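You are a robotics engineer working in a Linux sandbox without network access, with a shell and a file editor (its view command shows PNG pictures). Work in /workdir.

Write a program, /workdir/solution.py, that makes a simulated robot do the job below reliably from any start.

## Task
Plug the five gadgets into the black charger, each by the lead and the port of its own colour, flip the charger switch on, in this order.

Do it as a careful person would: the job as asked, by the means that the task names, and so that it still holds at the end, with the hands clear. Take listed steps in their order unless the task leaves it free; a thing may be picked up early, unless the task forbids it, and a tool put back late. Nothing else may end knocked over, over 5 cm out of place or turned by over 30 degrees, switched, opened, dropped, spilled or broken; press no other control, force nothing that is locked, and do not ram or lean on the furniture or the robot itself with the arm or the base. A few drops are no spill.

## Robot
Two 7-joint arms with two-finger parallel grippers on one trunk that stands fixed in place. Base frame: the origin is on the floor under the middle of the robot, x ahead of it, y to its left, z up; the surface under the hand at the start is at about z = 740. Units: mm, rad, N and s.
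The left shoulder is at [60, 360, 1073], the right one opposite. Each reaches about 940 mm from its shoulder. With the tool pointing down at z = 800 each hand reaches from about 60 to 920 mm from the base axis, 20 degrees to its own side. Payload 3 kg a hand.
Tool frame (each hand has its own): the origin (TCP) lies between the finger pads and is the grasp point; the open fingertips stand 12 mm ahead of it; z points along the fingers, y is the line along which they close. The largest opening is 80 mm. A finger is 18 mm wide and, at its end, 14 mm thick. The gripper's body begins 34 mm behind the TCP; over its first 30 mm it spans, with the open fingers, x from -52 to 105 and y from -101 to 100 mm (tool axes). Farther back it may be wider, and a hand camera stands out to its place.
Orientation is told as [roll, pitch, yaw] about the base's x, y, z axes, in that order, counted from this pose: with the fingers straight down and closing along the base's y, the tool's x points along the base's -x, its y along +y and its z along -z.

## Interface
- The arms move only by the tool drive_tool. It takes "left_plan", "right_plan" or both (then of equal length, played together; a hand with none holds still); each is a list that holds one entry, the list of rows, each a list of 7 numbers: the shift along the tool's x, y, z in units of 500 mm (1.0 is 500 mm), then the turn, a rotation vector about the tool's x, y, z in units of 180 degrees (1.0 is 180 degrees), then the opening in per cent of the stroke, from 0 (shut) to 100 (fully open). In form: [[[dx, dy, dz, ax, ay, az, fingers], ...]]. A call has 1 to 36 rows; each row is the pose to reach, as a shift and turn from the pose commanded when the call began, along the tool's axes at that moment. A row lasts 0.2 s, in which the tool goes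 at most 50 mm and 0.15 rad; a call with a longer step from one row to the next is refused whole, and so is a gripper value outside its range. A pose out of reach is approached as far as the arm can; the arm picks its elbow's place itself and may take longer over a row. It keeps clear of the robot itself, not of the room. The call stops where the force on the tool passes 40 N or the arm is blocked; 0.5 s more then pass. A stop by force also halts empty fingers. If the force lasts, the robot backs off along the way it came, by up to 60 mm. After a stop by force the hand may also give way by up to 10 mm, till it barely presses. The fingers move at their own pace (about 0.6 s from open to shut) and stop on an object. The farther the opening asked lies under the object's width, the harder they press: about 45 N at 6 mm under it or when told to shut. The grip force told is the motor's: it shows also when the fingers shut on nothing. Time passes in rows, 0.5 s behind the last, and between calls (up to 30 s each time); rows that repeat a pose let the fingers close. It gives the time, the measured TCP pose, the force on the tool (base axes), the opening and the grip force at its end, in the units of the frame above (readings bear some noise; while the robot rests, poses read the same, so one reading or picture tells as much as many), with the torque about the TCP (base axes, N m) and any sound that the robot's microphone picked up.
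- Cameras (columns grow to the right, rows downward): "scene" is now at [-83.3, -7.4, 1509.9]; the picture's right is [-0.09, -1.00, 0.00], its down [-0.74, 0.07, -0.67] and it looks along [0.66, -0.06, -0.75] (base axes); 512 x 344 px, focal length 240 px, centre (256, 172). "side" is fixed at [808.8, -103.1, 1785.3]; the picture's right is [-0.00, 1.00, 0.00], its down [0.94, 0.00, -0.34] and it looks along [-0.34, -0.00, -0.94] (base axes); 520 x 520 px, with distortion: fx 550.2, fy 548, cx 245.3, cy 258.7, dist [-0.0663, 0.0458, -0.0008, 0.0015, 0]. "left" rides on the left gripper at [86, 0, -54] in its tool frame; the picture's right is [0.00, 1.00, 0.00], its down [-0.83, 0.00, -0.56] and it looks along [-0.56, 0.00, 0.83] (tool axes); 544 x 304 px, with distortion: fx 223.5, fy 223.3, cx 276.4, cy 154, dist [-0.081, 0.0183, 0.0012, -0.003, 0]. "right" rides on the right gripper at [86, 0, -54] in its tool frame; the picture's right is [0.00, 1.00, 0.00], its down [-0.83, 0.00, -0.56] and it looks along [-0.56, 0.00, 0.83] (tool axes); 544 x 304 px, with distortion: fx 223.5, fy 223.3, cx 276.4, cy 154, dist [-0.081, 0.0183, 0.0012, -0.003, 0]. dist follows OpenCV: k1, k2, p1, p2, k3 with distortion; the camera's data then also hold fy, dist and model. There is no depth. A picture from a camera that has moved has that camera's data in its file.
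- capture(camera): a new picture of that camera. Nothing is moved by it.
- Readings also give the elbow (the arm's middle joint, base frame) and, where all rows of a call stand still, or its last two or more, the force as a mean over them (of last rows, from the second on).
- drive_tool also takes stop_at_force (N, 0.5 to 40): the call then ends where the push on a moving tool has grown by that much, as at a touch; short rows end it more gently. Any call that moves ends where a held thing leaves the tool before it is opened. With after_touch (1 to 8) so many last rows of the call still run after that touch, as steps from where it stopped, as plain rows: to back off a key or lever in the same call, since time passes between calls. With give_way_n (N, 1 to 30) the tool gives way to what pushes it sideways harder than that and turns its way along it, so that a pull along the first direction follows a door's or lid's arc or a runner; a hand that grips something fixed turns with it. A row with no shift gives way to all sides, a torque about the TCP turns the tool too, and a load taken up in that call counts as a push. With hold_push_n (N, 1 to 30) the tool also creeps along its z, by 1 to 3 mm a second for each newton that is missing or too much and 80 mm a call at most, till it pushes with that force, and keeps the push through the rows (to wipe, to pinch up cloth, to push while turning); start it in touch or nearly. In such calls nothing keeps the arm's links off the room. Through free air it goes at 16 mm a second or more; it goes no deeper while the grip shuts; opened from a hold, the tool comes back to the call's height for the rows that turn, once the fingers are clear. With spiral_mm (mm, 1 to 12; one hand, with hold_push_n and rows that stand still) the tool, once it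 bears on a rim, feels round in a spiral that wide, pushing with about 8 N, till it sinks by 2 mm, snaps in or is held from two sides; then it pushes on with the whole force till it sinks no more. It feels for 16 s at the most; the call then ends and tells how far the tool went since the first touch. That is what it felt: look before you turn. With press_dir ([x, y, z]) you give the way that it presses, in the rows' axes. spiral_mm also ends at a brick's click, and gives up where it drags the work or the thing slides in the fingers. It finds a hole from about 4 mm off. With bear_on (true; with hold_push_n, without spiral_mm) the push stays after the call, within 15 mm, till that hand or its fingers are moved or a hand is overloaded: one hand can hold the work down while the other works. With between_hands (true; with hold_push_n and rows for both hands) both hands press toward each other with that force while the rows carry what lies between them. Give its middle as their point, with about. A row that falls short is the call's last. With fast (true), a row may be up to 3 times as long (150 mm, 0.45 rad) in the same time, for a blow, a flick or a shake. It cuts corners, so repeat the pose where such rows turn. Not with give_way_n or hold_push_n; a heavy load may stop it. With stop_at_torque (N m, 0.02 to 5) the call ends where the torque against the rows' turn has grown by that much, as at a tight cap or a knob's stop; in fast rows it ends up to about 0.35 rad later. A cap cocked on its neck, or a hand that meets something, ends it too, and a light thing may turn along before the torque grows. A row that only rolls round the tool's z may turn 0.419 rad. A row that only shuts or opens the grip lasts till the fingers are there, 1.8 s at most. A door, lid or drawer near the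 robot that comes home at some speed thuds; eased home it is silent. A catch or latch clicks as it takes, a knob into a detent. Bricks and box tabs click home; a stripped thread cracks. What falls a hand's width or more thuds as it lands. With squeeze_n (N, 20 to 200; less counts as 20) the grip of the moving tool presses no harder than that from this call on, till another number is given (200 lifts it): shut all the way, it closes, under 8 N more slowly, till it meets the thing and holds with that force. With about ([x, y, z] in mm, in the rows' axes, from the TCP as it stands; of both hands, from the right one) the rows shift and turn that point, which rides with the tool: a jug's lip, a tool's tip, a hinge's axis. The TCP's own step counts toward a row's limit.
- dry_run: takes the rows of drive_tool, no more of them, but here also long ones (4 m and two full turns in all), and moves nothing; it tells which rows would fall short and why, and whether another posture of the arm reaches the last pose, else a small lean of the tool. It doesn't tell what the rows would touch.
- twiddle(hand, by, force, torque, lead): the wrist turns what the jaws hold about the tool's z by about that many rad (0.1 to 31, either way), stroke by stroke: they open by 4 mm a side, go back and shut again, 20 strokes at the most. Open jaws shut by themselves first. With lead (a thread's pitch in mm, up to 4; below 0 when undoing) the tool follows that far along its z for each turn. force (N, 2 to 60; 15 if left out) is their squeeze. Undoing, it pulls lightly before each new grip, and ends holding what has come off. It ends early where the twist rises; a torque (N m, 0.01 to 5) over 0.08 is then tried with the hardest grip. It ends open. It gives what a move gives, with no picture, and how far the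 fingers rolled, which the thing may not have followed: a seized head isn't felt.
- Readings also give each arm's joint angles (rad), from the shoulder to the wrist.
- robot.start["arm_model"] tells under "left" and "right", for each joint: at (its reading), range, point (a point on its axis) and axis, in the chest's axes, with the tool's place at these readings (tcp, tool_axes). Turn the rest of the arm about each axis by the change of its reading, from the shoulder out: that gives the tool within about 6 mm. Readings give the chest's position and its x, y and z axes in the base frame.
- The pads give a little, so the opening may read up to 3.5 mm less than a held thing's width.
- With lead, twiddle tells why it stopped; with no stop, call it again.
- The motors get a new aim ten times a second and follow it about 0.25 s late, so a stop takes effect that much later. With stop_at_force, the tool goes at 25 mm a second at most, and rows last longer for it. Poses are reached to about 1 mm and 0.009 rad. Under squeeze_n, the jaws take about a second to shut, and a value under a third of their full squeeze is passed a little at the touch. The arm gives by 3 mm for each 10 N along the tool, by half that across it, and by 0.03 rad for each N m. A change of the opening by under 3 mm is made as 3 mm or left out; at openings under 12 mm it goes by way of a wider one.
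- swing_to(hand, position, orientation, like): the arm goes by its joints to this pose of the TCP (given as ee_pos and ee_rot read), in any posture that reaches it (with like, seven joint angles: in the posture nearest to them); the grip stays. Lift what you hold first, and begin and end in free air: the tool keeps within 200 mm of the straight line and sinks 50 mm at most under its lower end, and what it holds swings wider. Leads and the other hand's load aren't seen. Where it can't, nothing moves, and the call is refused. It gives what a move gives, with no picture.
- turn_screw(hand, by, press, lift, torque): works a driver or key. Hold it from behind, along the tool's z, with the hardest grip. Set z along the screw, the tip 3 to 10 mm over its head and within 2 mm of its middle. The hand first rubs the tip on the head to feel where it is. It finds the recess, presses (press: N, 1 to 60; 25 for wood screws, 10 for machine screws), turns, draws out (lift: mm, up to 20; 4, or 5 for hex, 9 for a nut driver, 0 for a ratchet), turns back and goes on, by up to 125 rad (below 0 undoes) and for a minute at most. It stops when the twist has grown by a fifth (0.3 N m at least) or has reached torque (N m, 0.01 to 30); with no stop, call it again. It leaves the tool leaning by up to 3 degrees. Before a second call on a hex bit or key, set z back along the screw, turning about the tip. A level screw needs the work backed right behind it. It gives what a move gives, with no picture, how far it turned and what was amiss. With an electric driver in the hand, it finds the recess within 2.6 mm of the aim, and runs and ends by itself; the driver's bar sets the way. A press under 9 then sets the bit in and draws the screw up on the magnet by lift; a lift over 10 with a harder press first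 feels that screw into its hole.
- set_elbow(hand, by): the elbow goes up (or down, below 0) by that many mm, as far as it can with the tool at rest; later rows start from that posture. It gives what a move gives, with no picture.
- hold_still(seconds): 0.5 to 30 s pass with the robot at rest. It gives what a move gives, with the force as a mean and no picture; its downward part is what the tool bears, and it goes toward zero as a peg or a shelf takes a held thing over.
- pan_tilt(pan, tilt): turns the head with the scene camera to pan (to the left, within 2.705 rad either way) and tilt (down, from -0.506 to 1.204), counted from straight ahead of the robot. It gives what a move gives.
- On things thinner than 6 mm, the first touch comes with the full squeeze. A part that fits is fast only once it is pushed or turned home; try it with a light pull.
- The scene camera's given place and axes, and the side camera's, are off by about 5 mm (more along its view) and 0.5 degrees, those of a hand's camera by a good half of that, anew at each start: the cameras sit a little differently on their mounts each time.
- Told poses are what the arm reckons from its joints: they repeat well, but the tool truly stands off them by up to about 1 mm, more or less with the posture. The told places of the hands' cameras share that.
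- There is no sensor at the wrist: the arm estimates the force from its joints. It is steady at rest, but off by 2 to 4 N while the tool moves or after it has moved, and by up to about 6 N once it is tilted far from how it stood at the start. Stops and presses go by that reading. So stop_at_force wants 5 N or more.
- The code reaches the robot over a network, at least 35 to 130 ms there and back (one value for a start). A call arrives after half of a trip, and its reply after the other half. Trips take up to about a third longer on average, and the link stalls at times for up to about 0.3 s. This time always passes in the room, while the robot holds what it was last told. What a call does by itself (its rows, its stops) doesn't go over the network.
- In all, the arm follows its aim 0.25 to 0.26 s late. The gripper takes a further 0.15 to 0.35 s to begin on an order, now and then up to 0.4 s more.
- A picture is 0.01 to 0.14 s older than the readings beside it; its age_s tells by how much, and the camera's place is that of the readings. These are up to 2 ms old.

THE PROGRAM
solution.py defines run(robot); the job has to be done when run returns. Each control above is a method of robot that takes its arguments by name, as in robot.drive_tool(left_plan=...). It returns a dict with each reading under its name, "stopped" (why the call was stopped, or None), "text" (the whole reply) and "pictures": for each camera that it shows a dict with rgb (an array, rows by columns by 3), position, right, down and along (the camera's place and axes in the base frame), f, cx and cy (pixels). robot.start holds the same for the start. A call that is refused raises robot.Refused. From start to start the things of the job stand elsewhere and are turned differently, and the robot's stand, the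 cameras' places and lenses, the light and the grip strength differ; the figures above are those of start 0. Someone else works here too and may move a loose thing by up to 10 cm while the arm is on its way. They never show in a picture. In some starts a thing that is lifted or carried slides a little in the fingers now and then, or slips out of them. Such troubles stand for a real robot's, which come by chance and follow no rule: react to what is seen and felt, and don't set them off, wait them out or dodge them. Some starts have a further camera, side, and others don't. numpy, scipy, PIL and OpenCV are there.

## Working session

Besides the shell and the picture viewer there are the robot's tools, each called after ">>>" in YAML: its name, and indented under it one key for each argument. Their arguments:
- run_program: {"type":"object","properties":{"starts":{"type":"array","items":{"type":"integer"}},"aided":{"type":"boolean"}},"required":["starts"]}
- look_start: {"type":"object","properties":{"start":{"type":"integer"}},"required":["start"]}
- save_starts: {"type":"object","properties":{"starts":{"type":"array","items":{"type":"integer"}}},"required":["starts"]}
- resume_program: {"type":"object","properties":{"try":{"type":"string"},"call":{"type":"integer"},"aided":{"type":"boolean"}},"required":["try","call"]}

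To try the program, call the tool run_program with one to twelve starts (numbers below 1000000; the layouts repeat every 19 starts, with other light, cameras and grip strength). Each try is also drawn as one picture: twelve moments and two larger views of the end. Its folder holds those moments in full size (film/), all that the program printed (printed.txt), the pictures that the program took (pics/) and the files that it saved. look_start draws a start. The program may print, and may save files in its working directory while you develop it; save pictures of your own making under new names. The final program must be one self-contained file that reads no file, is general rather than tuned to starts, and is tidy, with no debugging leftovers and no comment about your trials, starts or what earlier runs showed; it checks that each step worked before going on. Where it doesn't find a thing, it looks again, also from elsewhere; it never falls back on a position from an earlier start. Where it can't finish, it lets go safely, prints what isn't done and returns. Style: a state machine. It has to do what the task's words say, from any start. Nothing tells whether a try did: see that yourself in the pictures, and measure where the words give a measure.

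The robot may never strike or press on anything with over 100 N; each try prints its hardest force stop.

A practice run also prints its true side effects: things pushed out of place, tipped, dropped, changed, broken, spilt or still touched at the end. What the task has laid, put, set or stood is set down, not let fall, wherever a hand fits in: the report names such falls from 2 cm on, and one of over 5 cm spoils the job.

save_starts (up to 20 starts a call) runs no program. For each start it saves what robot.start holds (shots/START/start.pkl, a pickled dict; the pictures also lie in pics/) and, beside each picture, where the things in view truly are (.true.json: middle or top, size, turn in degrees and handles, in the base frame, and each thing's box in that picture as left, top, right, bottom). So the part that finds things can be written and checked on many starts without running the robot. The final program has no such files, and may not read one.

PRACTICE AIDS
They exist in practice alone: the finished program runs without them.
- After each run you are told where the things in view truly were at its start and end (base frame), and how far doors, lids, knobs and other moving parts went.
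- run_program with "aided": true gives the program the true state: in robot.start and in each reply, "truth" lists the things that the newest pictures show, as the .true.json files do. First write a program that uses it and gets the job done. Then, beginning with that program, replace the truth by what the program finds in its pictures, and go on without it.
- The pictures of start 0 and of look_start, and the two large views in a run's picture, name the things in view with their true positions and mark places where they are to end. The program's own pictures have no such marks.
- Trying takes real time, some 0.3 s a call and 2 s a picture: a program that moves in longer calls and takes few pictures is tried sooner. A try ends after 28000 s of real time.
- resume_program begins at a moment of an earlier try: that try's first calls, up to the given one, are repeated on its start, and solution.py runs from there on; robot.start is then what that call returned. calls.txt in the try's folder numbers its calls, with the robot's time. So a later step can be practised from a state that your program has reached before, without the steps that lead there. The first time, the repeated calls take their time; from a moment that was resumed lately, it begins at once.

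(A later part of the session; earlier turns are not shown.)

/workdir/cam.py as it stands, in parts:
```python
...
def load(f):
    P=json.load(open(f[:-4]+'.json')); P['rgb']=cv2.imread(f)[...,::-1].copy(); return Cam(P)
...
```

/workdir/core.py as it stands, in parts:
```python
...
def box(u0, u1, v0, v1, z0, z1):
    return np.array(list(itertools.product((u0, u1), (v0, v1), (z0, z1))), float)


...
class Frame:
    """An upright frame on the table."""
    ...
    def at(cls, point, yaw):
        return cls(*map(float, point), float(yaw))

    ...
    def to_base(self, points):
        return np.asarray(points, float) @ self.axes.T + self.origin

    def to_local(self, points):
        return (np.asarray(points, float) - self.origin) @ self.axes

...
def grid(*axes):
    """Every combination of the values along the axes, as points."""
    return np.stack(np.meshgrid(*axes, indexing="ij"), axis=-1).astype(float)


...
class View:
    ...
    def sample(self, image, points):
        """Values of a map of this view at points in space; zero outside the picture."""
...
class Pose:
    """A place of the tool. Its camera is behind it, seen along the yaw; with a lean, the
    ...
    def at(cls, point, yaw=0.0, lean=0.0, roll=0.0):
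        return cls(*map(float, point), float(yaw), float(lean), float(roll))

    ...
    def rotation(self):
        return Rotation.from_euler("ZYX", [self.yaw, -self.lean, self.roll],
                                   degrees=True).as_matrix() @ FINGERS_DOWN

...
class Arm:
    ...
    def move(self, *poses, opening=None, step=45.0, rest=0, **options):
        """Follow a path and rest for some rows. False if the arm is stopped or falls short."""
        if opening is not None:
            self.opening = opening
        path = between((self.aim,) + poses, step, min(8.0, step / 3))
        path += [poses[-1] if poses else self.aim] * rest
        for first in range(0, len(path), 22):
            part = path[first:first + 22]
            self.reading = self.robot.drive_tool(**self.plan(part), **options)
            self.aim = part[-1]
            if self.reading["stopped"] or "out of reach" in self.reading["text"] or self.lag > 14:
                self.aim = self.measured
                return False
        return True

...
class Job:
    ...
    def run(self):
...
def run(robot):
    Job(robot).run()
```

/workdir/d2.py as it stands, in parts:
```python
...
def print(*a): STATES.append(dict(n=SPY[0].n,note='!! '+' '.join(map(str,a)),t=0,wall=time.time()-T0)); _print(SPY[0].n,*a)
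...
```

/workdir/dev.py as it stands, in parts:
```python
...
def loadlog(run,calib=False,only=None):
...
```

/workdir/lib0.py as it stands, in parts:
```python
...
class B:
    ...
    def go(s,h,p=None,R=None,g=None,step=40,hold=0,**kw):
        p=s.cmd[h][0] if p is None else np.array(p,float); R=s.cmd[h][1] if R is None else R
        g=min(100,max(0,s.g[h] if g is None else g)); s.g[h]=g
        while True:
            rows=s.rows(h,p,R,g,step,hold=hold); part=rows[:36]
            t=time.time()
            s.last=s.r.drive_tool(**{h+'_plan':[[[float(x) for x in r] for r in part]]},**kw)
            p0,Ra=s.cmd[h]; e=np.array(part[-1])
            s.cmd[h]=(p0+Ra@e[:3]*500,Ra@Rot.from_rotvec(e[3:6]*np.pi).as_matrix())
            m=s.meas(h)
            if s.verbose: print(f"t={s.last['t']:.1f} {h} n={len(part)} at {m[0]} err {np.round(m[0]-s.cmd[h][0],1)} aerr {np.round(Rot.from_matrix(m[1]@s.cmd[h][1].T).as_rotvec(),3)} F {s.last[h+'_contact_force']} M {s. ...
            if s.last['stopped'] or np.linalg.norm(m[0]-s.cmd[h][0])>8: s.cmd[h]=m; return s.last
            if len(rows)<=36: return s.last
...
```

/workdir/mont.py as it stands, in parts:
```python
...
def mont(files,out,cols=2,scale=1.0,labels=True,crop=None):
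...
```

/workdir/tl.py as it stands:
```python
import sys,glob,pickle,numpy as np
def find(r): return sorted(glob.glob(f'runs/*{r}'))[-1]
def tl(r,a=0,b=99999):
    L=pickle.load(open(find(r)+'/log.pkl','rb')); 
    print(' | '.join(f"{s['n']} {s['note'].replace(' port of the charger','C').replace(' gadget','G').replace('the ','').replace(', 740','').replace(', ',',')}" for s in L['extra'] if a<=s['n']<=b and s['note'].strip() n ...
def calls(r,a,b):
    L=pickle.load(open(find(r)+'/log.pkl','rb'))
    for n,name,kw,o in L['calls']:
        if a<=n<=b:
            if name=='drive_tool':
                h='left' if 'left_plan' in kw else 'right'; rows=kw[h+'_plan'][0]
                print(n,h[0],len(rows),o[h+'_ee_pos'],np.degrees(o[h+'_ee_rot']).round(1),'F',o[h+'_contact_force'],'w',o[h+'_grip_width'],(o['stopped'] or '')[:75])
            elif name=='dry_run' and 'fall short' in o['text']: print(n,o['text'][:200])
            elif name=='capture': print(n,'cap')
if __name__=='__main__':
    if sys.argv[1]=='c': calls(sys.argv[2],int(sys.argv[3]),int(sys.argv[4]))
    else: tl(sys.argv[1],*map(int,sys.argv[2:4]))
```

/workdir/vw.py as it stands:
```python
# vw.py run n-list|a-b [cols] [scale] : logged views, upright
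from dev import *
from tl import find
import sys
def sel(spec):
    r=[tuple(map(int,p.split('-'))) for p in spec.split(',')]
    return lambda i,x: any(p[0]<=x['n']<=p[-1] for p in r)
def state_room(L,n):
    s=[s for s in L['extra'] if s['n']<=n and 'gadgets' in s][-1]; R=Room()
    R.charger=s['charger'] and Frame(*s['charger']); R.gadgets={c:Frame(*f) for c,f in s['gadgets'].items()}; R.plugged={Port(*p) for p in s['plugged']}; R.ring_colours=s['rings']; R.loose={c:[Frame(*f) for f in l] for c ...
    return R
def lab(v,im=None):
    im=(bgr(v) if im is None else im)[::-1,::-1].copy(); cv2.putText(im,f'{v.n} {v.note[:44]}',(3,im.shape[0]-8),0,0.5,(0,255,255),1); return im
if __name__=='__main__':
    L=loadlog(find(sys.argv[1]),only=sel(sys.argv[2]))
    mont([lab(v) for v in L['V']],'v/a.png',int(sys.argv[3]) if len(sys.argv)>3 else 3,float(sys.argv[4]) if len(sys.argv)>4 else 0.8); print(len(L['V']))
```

```bash
cd /workdir; for s in 0 1 3; do python tl.py 014_start$s 0 9999 2600; echo; done
```

```text
0 survey  | 30 push green right | 44 push red right | 57 push yellow right | 70 push blue left | 87 push pink left | 106 pick yellowC [633,-107,-81] right | 121 !! The fingers didn't get yellow plug. | 128 pick pinkC [552,-217,84] right | 138 insert pinkC [24,0,0,-5,1] | 170 pick redC [509,-12,-110] left | 182 insert redC [24,0,0,-5,1] | 233 !! The left hand has no free path. | 233 recover  | 235 survey  | 269 pick redG [469,0,-90] right | 279 insert redG [24,0,0,-5,1] | 313 pick pinkG [482,-209,-149] left | 329 !! The fingers didn't get pink plug. | 336 pick blueC [496,-162,51] right | 348 lay blueC [498,-162,56] [15,0,0,4,1] | 354 pick blueC [528,-5,55] right | 364 insert blueC [24,0,0,-5,1] | 395 pick blueG [497,-187,0] right | 407 !! The fingers didn't get blue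 plug. | 413 pick yellowC [605,-86,-8] right | 451 !! The right hand has no free path. | 451 recover  | 453 survey  | 487 pick yellowC [598,-121,7] right | 525 !! The right hand has no free path. | 525 recover  | 527 survey  | 561 pick yellowC [598,-121,6] right | 599 !! The right hand has no free path. | 599 recover  | 601 survey  | 635 pick yellowC [598,-121,6] right | 673 !! The right hand has no free path. | 673 recover  | 675 survey  | 709 pick yellowC [597,-121,7] right | 735 !! The right hand has no free path. | 735 recover  | 737 survey  | 771 pick yellowC [598,-121,6] right | 809 !! The right hand has no free path. | 809 recover  | 811 survey  | 845 pick yellowC [598,-121,7] right | 883 !! The right hand has no free path. | 883 recover  | 885 survey  | 919 pick yellowC [599,-121,7] right | 957 !! The right hand has no free path. | 957 recover  | 959 survey  | 993 pick yellowC [598,-121,6] right | 1031 !! The right hand has no free path. | 1031 recover  | 1033 survey  | 1067 pick yellowC [599,-121,7] right | 1105 !! The right hand has no free path. | 1105 recover  | 1107 survey  | 1141 pick yellowC [599,-121,7] right | 1179 !! The right hand has no free path. | 1181 !! Not done: pinkG has no plug in it; yellowC has no plug in it; yellowG has no plug in it; greenC has no plug in it; greenG has no plug in it; blueG has no plug in it; charger isn't switched on. wall 1286

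0 survey  | 30 push red right | 43 push green right | 56 push blue left | 74 push pink left | 87 carry yellow right | 106 push yellow right | 125 pick yellowC [545,43,-64] left | 137 insert yellowC [24,0,0,-5,1] | 169 pick yellowG [581,60,-53] left | 180 insert yellowG [28,0,0,-8,1] | 243 !! The left hand has no free path. | 243 recover  | 245 survey  | 279 pick pinkC [522,-57,65] right | 289 lay pinkC [522,-53,66] [15,0,0,4,1] | 295 pick pinkC [542,93,55] left | 307 lay pinkC [543,89,79] [15,0,0,4,1] | 313 pick pinkC [542,288,55] left | 323 lay pinkC [545,287,65] [15,0,0,-10,1] | 329 pick pinkC [437,258,55] left | 339 lay pinkC [433,252,63] [15,0,0,-3,1] | 345 pick pinkC [407,378,55] left | 355 insert pinkC [24,0,0,-5,1] | 389 pick pinkG [464,11,-127] left | 400 insert pinkG [24,0,0,-5,1] | 437 pick redC [500,152,-123] left | 448 lay redC [502,155,-123] [15,0,0,-10,1] | 454 pick redC [527,63,-55] left | 464 lay redC [517,62,-79] [15,0,0,-10,1] | 470 pick redC [542,-57,-55] left | 480 lay redC [547,-58,-67] [15,0,0,-10,1] | 486 pick redC [542,-162,-55] left | 492 !! The left hand was stopped on its way. | 492 recover  | 494 survey  | 530 pick redC [548,-156,-64] right | 543 !! The fingers didn't get red plug. | 549 pick blueC [530,-152,-105] left | 562 lay blueC [529,-148,-104] [0,0,0,4,1] | 568 pick blueC [542,-222,-55] left | 580 !! The fingers didn't get blue plug. | 586 pick blueC [546,-156,-52] right | 614 !! The right hand has no free path. | 614 recover  | 616 survey  | 645 !! Gadgets not found: yellow. | 645 survey  | 675 !! Gadgets not found: yellow. | 675 survey  | 704 push blue left | 732 !! The left hand has no free path. | 732 recover  | 734 survey  | 763 push blue left | 790 !! The left hand has no free path. | 790 recover  | 792 survey  | 821 push blue left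 | 844 pick blueC [545,-155,-53] right | 864 !! The fingers didn't get blue plug. | 870 pick greenC [395,107,-109] left | 882 lay greenC [394,108,-111] [15,0,0,-3,1] | 882 !! There is no place to lay green plug. | 882 recover  | 885 survey  | 913 push blue left | 935 pick greenC [392,105,-111] left | 945 lay greenC [395,107,-110] [15,0,0,-3,1] | 945 !! There is no place to lay green plug. | 945 recover  | 948 survey  | 976 push blue left | 998 pick greenC [393,103,-107] left | 1008 lay greenC [397,106,-110] [15,0,0,-3,1] | 1008 !! There is no place to lay green plug. | 1008 recover  | 1011 survey  | 1039 push blue left | 1061 pick greenC [394,103,-109] left | 1071 lay greenC [396,106,-111] [15,0,0,-3,1] | 1071 !! There is no place to lay green plug. | 1076 !! Not done: redC has no plug i wall 1733

0 survey  | 30 push red right | 43 push green right | 55 push pink left | 70 push blue left | 82 push pink left | 94 carry yellow right | 112 carry yellow right | 127 push yellow right | 146 pick pinkC [563,-48,78] right | 156 insert pinkC [24,0,0,-5,1] | 217 !! The right hand has no free path. | 217 recover  | 219 survey  | 254 pick yellowC [580,82,-89] left | 266 lay yellowC [578,76,-92] [15,10,0,-10,1] | 272 pick yellowC [544,-75,-55] left | 282 insert yellowC [24,0,0,-5,1] | 314 pick pinkG [643,-20,12] right | 326 insert pinkG [24,0,0,-5,1] | 380 !! The right hand has no free path. | 380 recover  | 382 survey  | 416 pick redC [495,120,-99] left | 428 lay redC [493,121,-100] [15,0,0,-10,1] | 434 pick redC [544,-15,-55] right | 446 insert redC [24,0,0,-5,1] | 478 pick redG [443,139,-97] right | 488 lay redG [443,135,-96] [15,0,0,-10,1] | 494 pick redG [514,-30,-55] right | 504 insert redG [24,0,0,-5,1] | 536 pick blueC [480,-112,64] right | 546 lay blueC [482,-110,65] [15,0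,0,-10,1] | 552 pick blueC [544,-105,55] right | 562 lay blueC [545,-106,55] [15,0,0,4,1] | 568 pick blueC [545,-180,55] right | 578 insert blueC [24,0,0,-5,1] | 610 pick blueG [446,-93,53] left | 623 lay blueG [448,-92,52] [15,0,0,-10,1] | 629 pick blueG [529,30,55] left | 639 insert blueG [24,0,0,-5,1] | 675 pick yellowG [553,6,-131] left | 679 !! The yellow plug isn't where it was. | 686 pick greenC [440,-70,-102] left | 696 insert greenC [24,0,0,-5,1] | 748 !! The left hand has no free path. | 748 recover  | 750 survey  | 784 pick greenG [373,26,-91] right | 794 insert greenG [28,0,0,-8,1] | 827 pick yellowG [548,-2,-127] left | 833 !! The yellow plug isn't where it was. | 840 pick yellowG [554,5,-131] left | 844 !! The yellow plug isn't where it was. | 851 pick yellowG [555,7,-130] left | 855 !! The yellow plug isn't where it was. | 862 pick yellowG [560,11,-132] left | 866 !! The yellow plug isn't where it was. | 873 pick yellowG [555,7,-130] left | 877 !! The yellow plug isn't where it was. | 884 !! No plug shows where a hand can take it. | 890 !! No plug shows where a hand can take it. | 901 !! The left hand has no free path. | 901 recover  | 903 survey  | 931 !! Gadgets not found: green. | 931 survey  | 970 !! The right hand has no free path. | 972 !! Not done: yellowG has no plug in it; charger isn't switched on. wall 1527
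```

View /workdir/runs/014_start3/film.png

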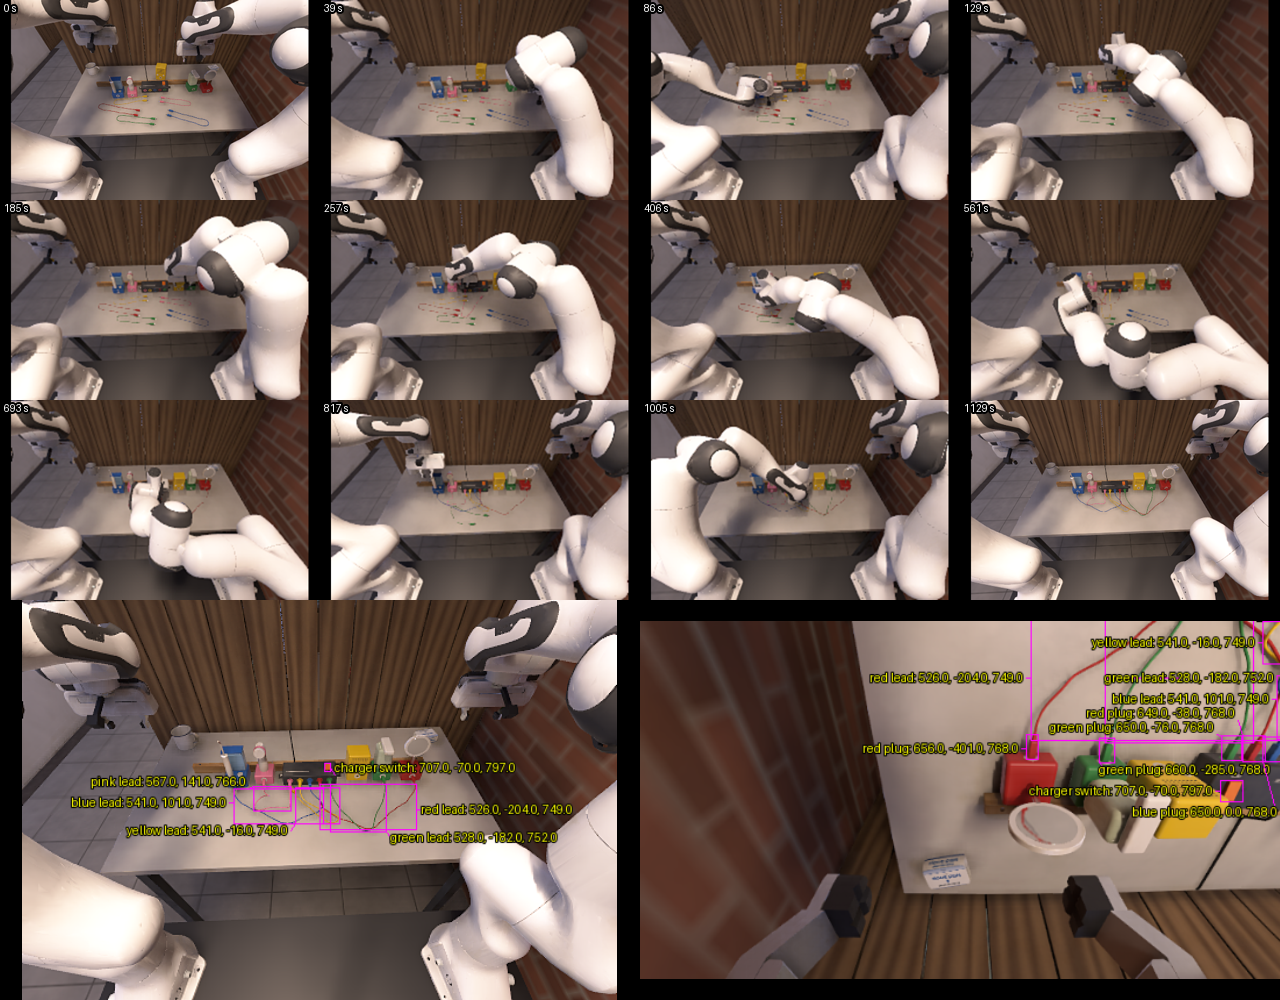

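```bash
cd /workdir && cat > top.py <<'P'
# top.py run ranges : rectified top views of the overview looks
from vw import *
def ortho(views,C,s=1.6,u=(-330,40),v=(-460,400),z=4):
    pts=C.to_base(grid(np.arange(u[1],u[0],-s),np.arange(v[1],v[0],-s),[z])[:,:,0]); im=np.zeros(pts.shape); best=np.full(pts.shape[:2],1e9)
    for w in views:
        d=np.linalg.norm((pts-w.origin)[...,:2],axis=2)+1e4*(w.sample(w.clear,pts)<0.9); m=d<best; best[m]=d[m]; im[m]=w.sample(w.rgb,pts)[m]
    return im.clip(0,255).astype(np.uint8)[...,::-1].copy()
if __name__=='__main__':
    f=sel(sys.argv[2]); L=loadlog(find(sys.argv[1]),only=lambda i,x:f(i,x) and x['note'].startswith('choose')); ims=[]
    st=[s['n'] for s in L['extra'] if s['note'].startswith('choose')]; G={}
    for v in L['V']: G.setdefault(max(n for n in st if n<v.n),[]).append(v)
    for n,vs in G.items():
        im=ortho(vs,state_room(L,n).charger); cv2.putText(im,str(n),(3,im.shape[0]-8),0,0.6,(0,0,255),2); ims.append(im)
    mont(ims,'v/a.png',int(sys.argv[3]) if len(sys.argv)>3 else 3,1.0); print(len(ims))
P
python top.py 014_start3 0-880; python - <<'P'
import pickle,glob,collections,re
for r in sorted(glob.glob('runs/014*/log.pkl')):
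    L=pickle.load(open(r,'rb')); ev=[s['n'] for s in L['extra'] if 'no free path' in s['note']]; seen=set()
    for e in ev:
        t=[(n,o['text']) for n,name,kw,o in L['calls'] if e-6<n<=e and name=='dry_run']
        note=[s['note'] for s in L['extra'] if s['n']<e and 'gadgets' in s][-1]
        if note[:30] in seen: continue
        seen.add(note[:30]); print(r[9:16],e,note[:50],'|',t[-1][1][22:170] if t else None)
P
```

```text
15
start0/ 233 insert the red port of the charger [24, 0, 0, -5,  | hort: row 3 (row 3: the arm is stretched; short by 21.0 mm and 0.0 rad; no clear posture reaches the last pose from here; it does with the tool turn
start0/ 451 pick the yellow port of the charger [605, -86, 740 | short: row 7, 8 (row 7: joint 2, 7 at its end (1 is at the shoulder); short by 1.0 mm and 0.733 rad; another posture of the arm reaches the last pos
start1/ 243 insert the yellow gadget [28, 0, 0, -8, 1] | hort: row 3 (row 3: the arm is stretched; short by 65.0 mm and 0.0 rad; no clear posture reaches the last pose from here; it does with the tool turn
start1/ 614 pick the blue port of the charger [546, -156, 740, | short: row 7, 8 (row 7: joint 2, 7 at its end (1 is at the shoulder); short by 1.0 mm and 0.297 rad; another posture of the arm reaches the last pos
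start1/ 732 choose  | hort: row 3, 4 (row 3: joint 1 at its end (1 is at the shoulder); short by 67.0 mm and 0.0 rad; another posture of the arm reaches the last pose)
start15 283 insert the yellow gadget [28, 0, 0, -8, 1] | hort: row 3 (row 3: the arm is stretched; short by 57.0 mm and 0.0 rad; no clear posture reaches the last pose from here; it does with the tool turn
start15 450 insert the blue gadget [24, 0, 0, -5, 1] | short: row 3 (row 3: the arm is stretched; short by 141.0 mm and 0.0 rad; no clear posture reaches the last pose from here)
start15 693 insert the green gadget [28, 0, 0, -8, 1] | hort: row 3 (row 3: the arm is stretched; short by 140.0 mm and 0.0 rad; no clear posture reaches the last pose from here)
start3/ 217 insert the pink port of the charger [24, 0, 0, -5, | short: row 3 (row 3: the arm is stretched; short by 14.0 mm and 0.0 rad; no clear posture reaches the last pose from here; it does with the tool tur
start3/ 380 insert the pink gadget [24, 0, 0, -5, 1] | short: row 3 (row 3: the arm is stretched; short by 98.0 mm and 0.0 rad; no clear posture reaches the last pose from here)
start3/ 748 insert the green port of the charger [24, 0, 0, -5 | hort: row 3 (row 3: the arm is stretched; short by 12.0 mm and 0.0 rad; no clear posture reaches the last pose from here; it does with the tool turn
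start3/ 901 choose  | hort: row 4 (row 4: the arm is stretched; short by 23.0 mm and 0.0 rad; no clear posture reaches the last pose from here; it does with the tool turn
start9/ 158 choose  | hort: row 4 (row 4: joint 3 at its end (1 is at the shoulder); short by 10.0 mm and 0.0 rad; no clear posture reaches the last pose from here; it do
```

View /workdir/v/a.png

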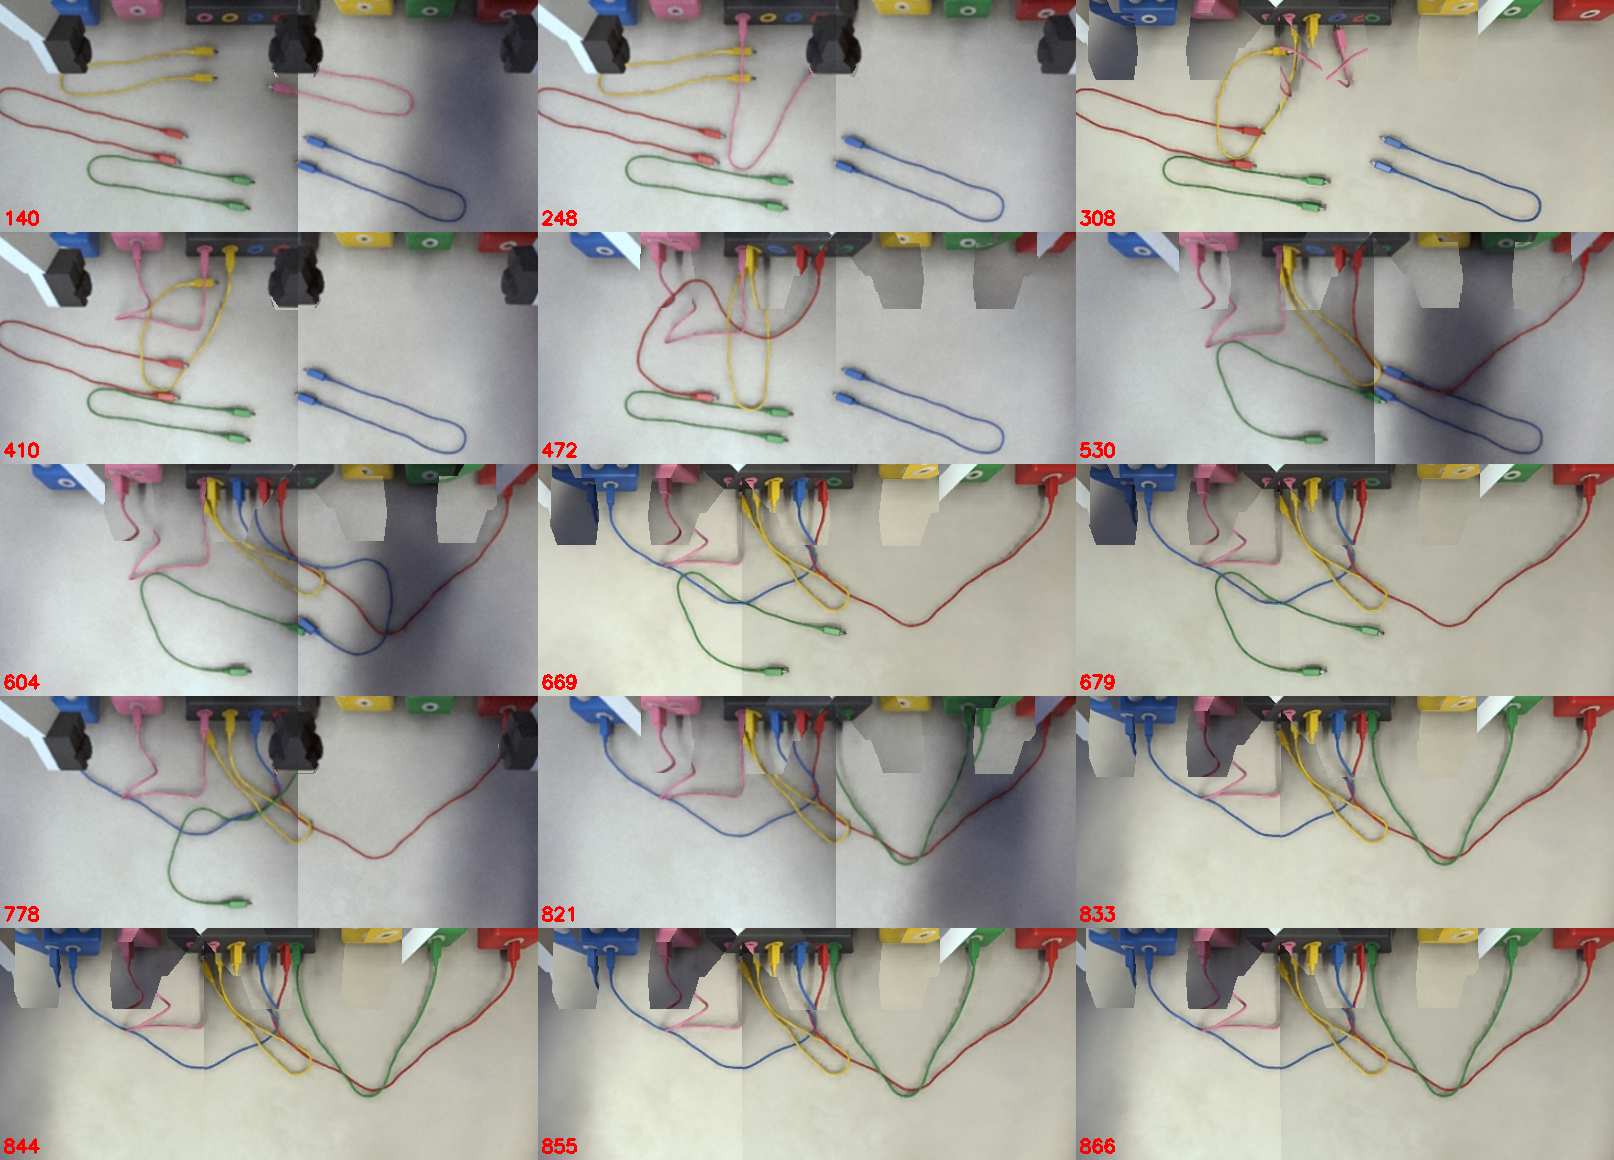

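```bash
cd /workdir && python top.py 014_start0 0-490; cp v/a.png v/b.png; python top.py 014_start1 0-870;  cp v/a.png v/c.png; python top.py 014_start15 0-870; python tl.py 014_start15 0 1020 2600
```

```text
9
12
11
0 survey  | 30 push pink left | 47 push blue left | 61 push green right | 76 push red right | 89 carry yellow right | 104 push green right | 116 push yellow right | 135 pick pinkC [502,-132,58] right | 145 insert pinkC [24,0,0,-5,1] | 178 pick yellowC [485,9,-102] left | 190 insert yellowC [24,0,0,-5,1] | 222 pick yellowG [443,20,-102] left | 232 insert yellowG [28,0,0,-8,1] | 283 !! The left hand has no free path. | 283 recover  | 285 survey  | 320 pick redC [459,128,-81] left | 335 !! The fingers didn't get red plug. | 341 pick blueC [438,-196,98] right | 354 insert blueC [24,0,0,-5,1] | 388 pick blueG [392,-204,100] right | 398 insert blueG [24,0,0,-5,1] | 450 !! The right hand has no free path. | 450 recover  | 452 survey  | 486 pick pinkG [444,-105,158] right | 497 lay pinkG [448,-103,155] [15,0,0,4,1] | 504 pick pinkG [493,-45,55] left | 516 insert pinkG [24,0,0,-5,1] | 549 pick greenC [418,84,-62] left | 559 lay greenC [419,85,-60] [15,0,0,4,1] | 565 pick greenC [493,-45,-55] right | 578 insert greenC [24,0,0,-5,1] | 609 pick greenG [306,9,-98] left | 621 insert greenG [28,0,0,-8,1] | 693 !! The left hand has no free path. | 693 recover  | 695 survey  | 723 !! Gadgets not found: green. | 723 survey  | 751 !! Gadgets not found: green. | 751 survey  | 779 !! Gadgets not found: green. | 779 survey  | 807 !! Gadgets not found: green. | 807 survey  | 841 pick redC [458,134,-78] left | 855 !! The fingers didn't get red plug. | 861 pick redC [468,131,-79] left | 873 !! The fingers didn't get red plug. | 879 pick redC [472,136,-74] left | 885 !! The left hand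 was stopped on its way. | 885 recover  | 887 survey  | 922 pick redC [483,134,-70] left | 936 !! The fingers didn't get red plug. | 942 pick redC [480,138,-69] left | 948 !! The left hand was stopped on its way. | 948 recover  | 950 survey  | 985 pick redC [482,134,-70] left | 999 !! The fingers didn't get red plug. | 1005 pick redC [482,135,-70] left | 1017 !! The fingers didn't get red plug. | 1020 !! Not done: redC has no plug in it; redG has no plug in it; charger isn't switched on. wall 1333
```

View /workdir/v/b.png

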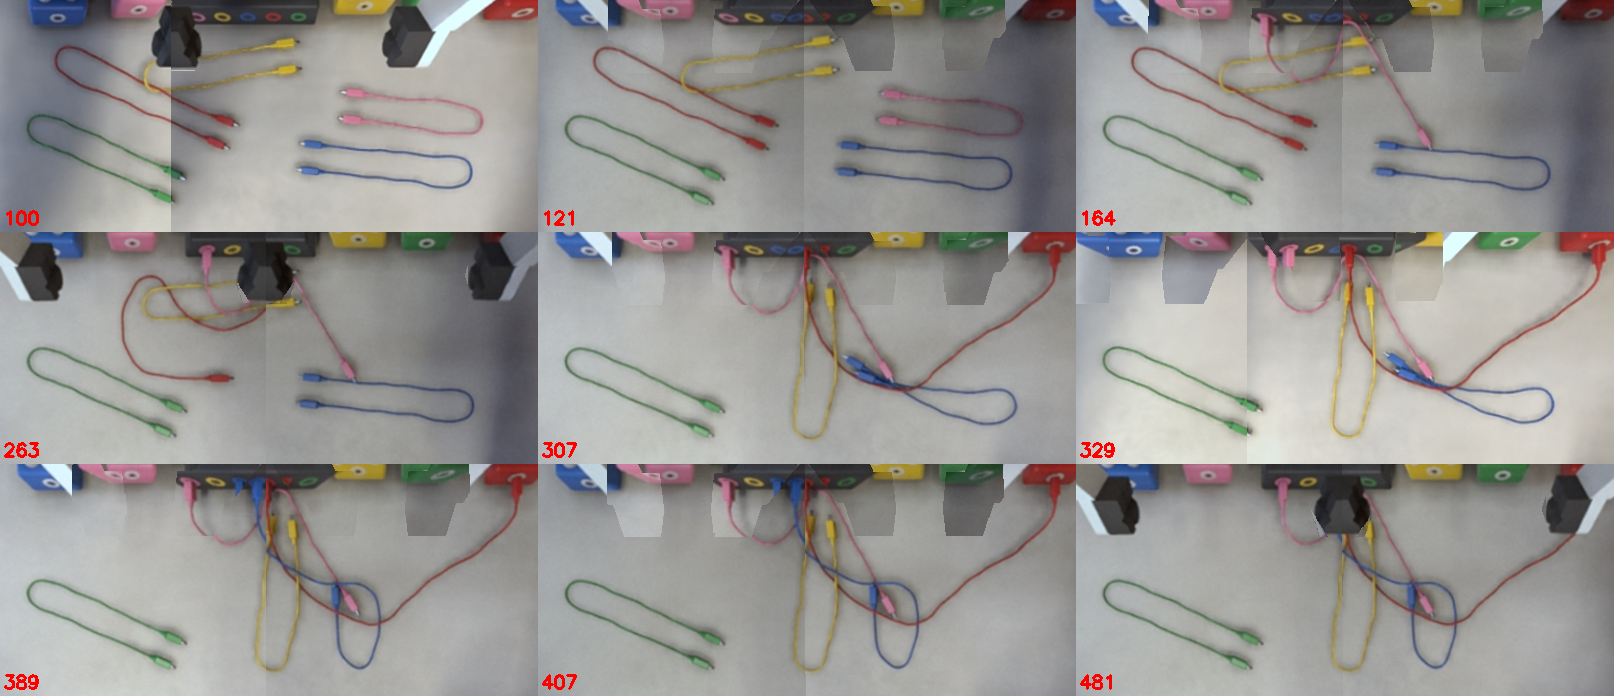

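View /workdir/v/c.png

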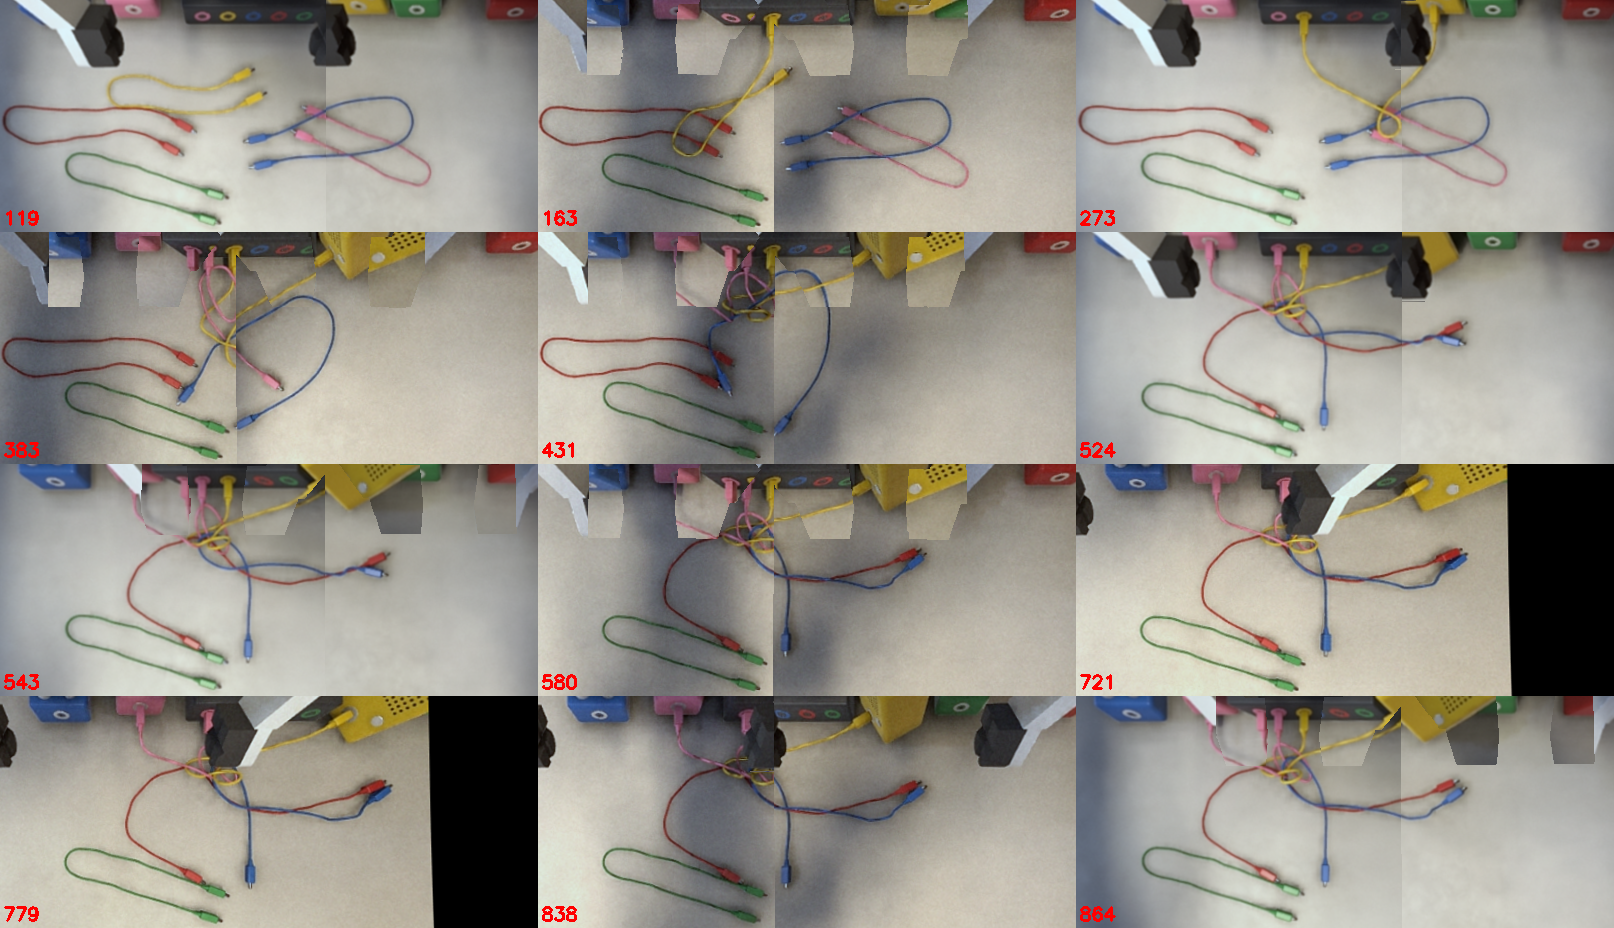

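View /workdir/v/a.png

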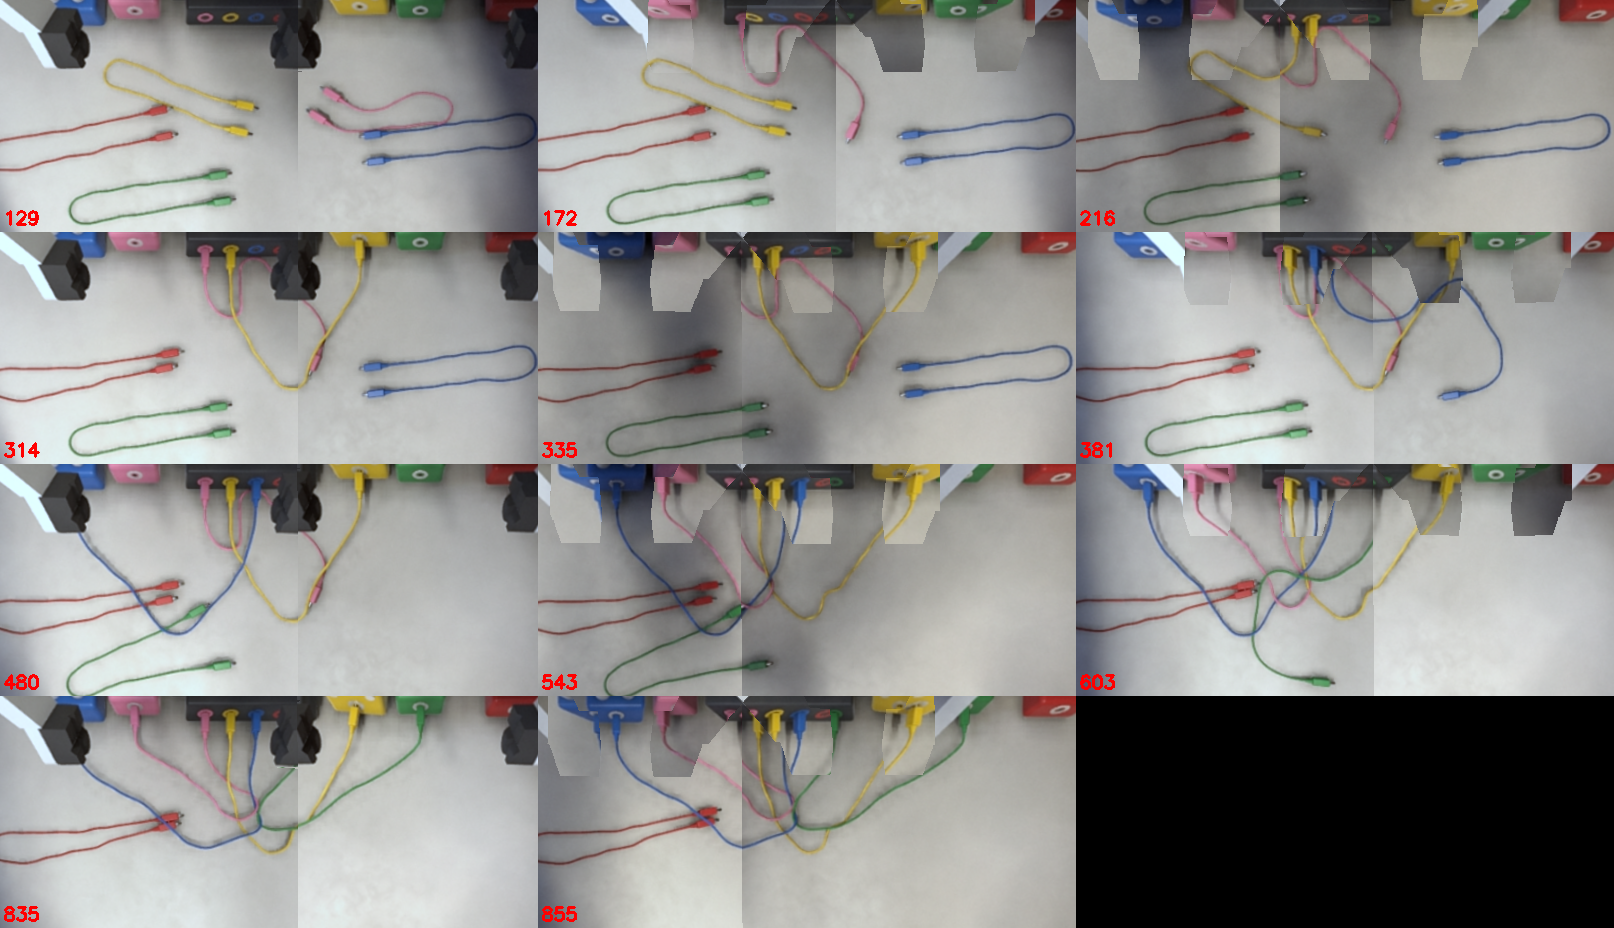

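```bash
cd /workdir && cat > pk.py <<'P'
# pk.py run:n,... : close looks of picks, rectified about the plug, with how the grip went
from vw import *
import re
def picks(run,want=None):
    L=loadlog(find(run),only=lambda i,x:x['note'].startswith(('pick','rake','drag')))
    S=[s for s in L['extra']]; out=[]
    for k,s in enumerate(S):
        if not s['note'].startswith(('pick','rake','drag')) or (want and s['n'] not in want): continue
        end=S[k+1]['n'] if k+1<len(S) else 1e9; nxt=S[k+1]['note'] if k+1<len(S) else ''
        vs=[v for v in L['V'] if s['n']<v.n<=end]
        if not vs: continue
        x,y,z,yaw=eval(re.search(r'\[.*?\]',s['note']).group()); f=Frame(x,y,z,yaw); v=vs[-1]
        pts=f.to_base(grid(np.arange(55,-75,-0.6),np.arange(55,-55,-0.6),[6])[:,:,0])
        im=v.sample(v.rgb,pts).clip(0,255).astype(np.uint8)[...,::-1].copy()
        h=v.hand; C=[o for n,name,kw,o in L['calls'] if v.n<n<=end and name=='drive_tool']
        low=min(C,key=lambda o:o[h+'_ee_pos'][2]) if C else None; ws=[o[h+'_grip_width'] for o in C]
        shut=[o for o in C if o[h+'_grasp_force']>20]
        if shut:
            o=shut[0]; r,p,yw=np.degrees(o[h+'_ee_rot']); P=Pose.at(o[h+'_ee_pos'],yw,-p,r); op=C[0][h+'_grip_width']
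            for sd in (-1,1):
                q=f.to_local(box(-9,9,sd*op/2,sd*(op/2+14),12,12)@P.rotation.T+P.position); px=np.c_[(55-q[:,1])/.6,(55-q[:,0])/.6]
                cv2.polylines(im,[cv2.convexHull(px.astype(np.int32))],True,(0,0,0),1)
            lo=(box(-9,9,-op/2-14,op/2+14,12,12)@P.rotation.T+P.position)[:,2].min()-740
            cv2.putText(im,f"h{lo:.1f} w{o[h+'_grip_width']:.1f} {shut[-1][h+'_grip_width']:.1f}",(2,im.shape[0]-22),0,0.45,(0,0,200),1)
        cv2.putText(im,f"{run[-3:].strip('rt')}:{s['n']} {nxt[:12]}",(2,im.shape[0]-6),0,0.45,(0,0,200),1); out.append(im)
    return out
if __name__=='__main__':
    ims=[]
    for a in sys.argv[1:]:
        r,_,w=a.partition(':'); ims+=picks(r,[int(k) for k in w.split(',')] if w else None)
    mont(ims,'v/a.png',8,1.0); print(len(ims))
P
python pk.py 014_start0:106,313,336,395 014_start1:279,295,313,329,437,454,470,530,549,568,844,870 014_start3:254,416,478,536,552,610,675,784 014_start15:320,486,549,841,861,922,985,1005
```

```text
32
```

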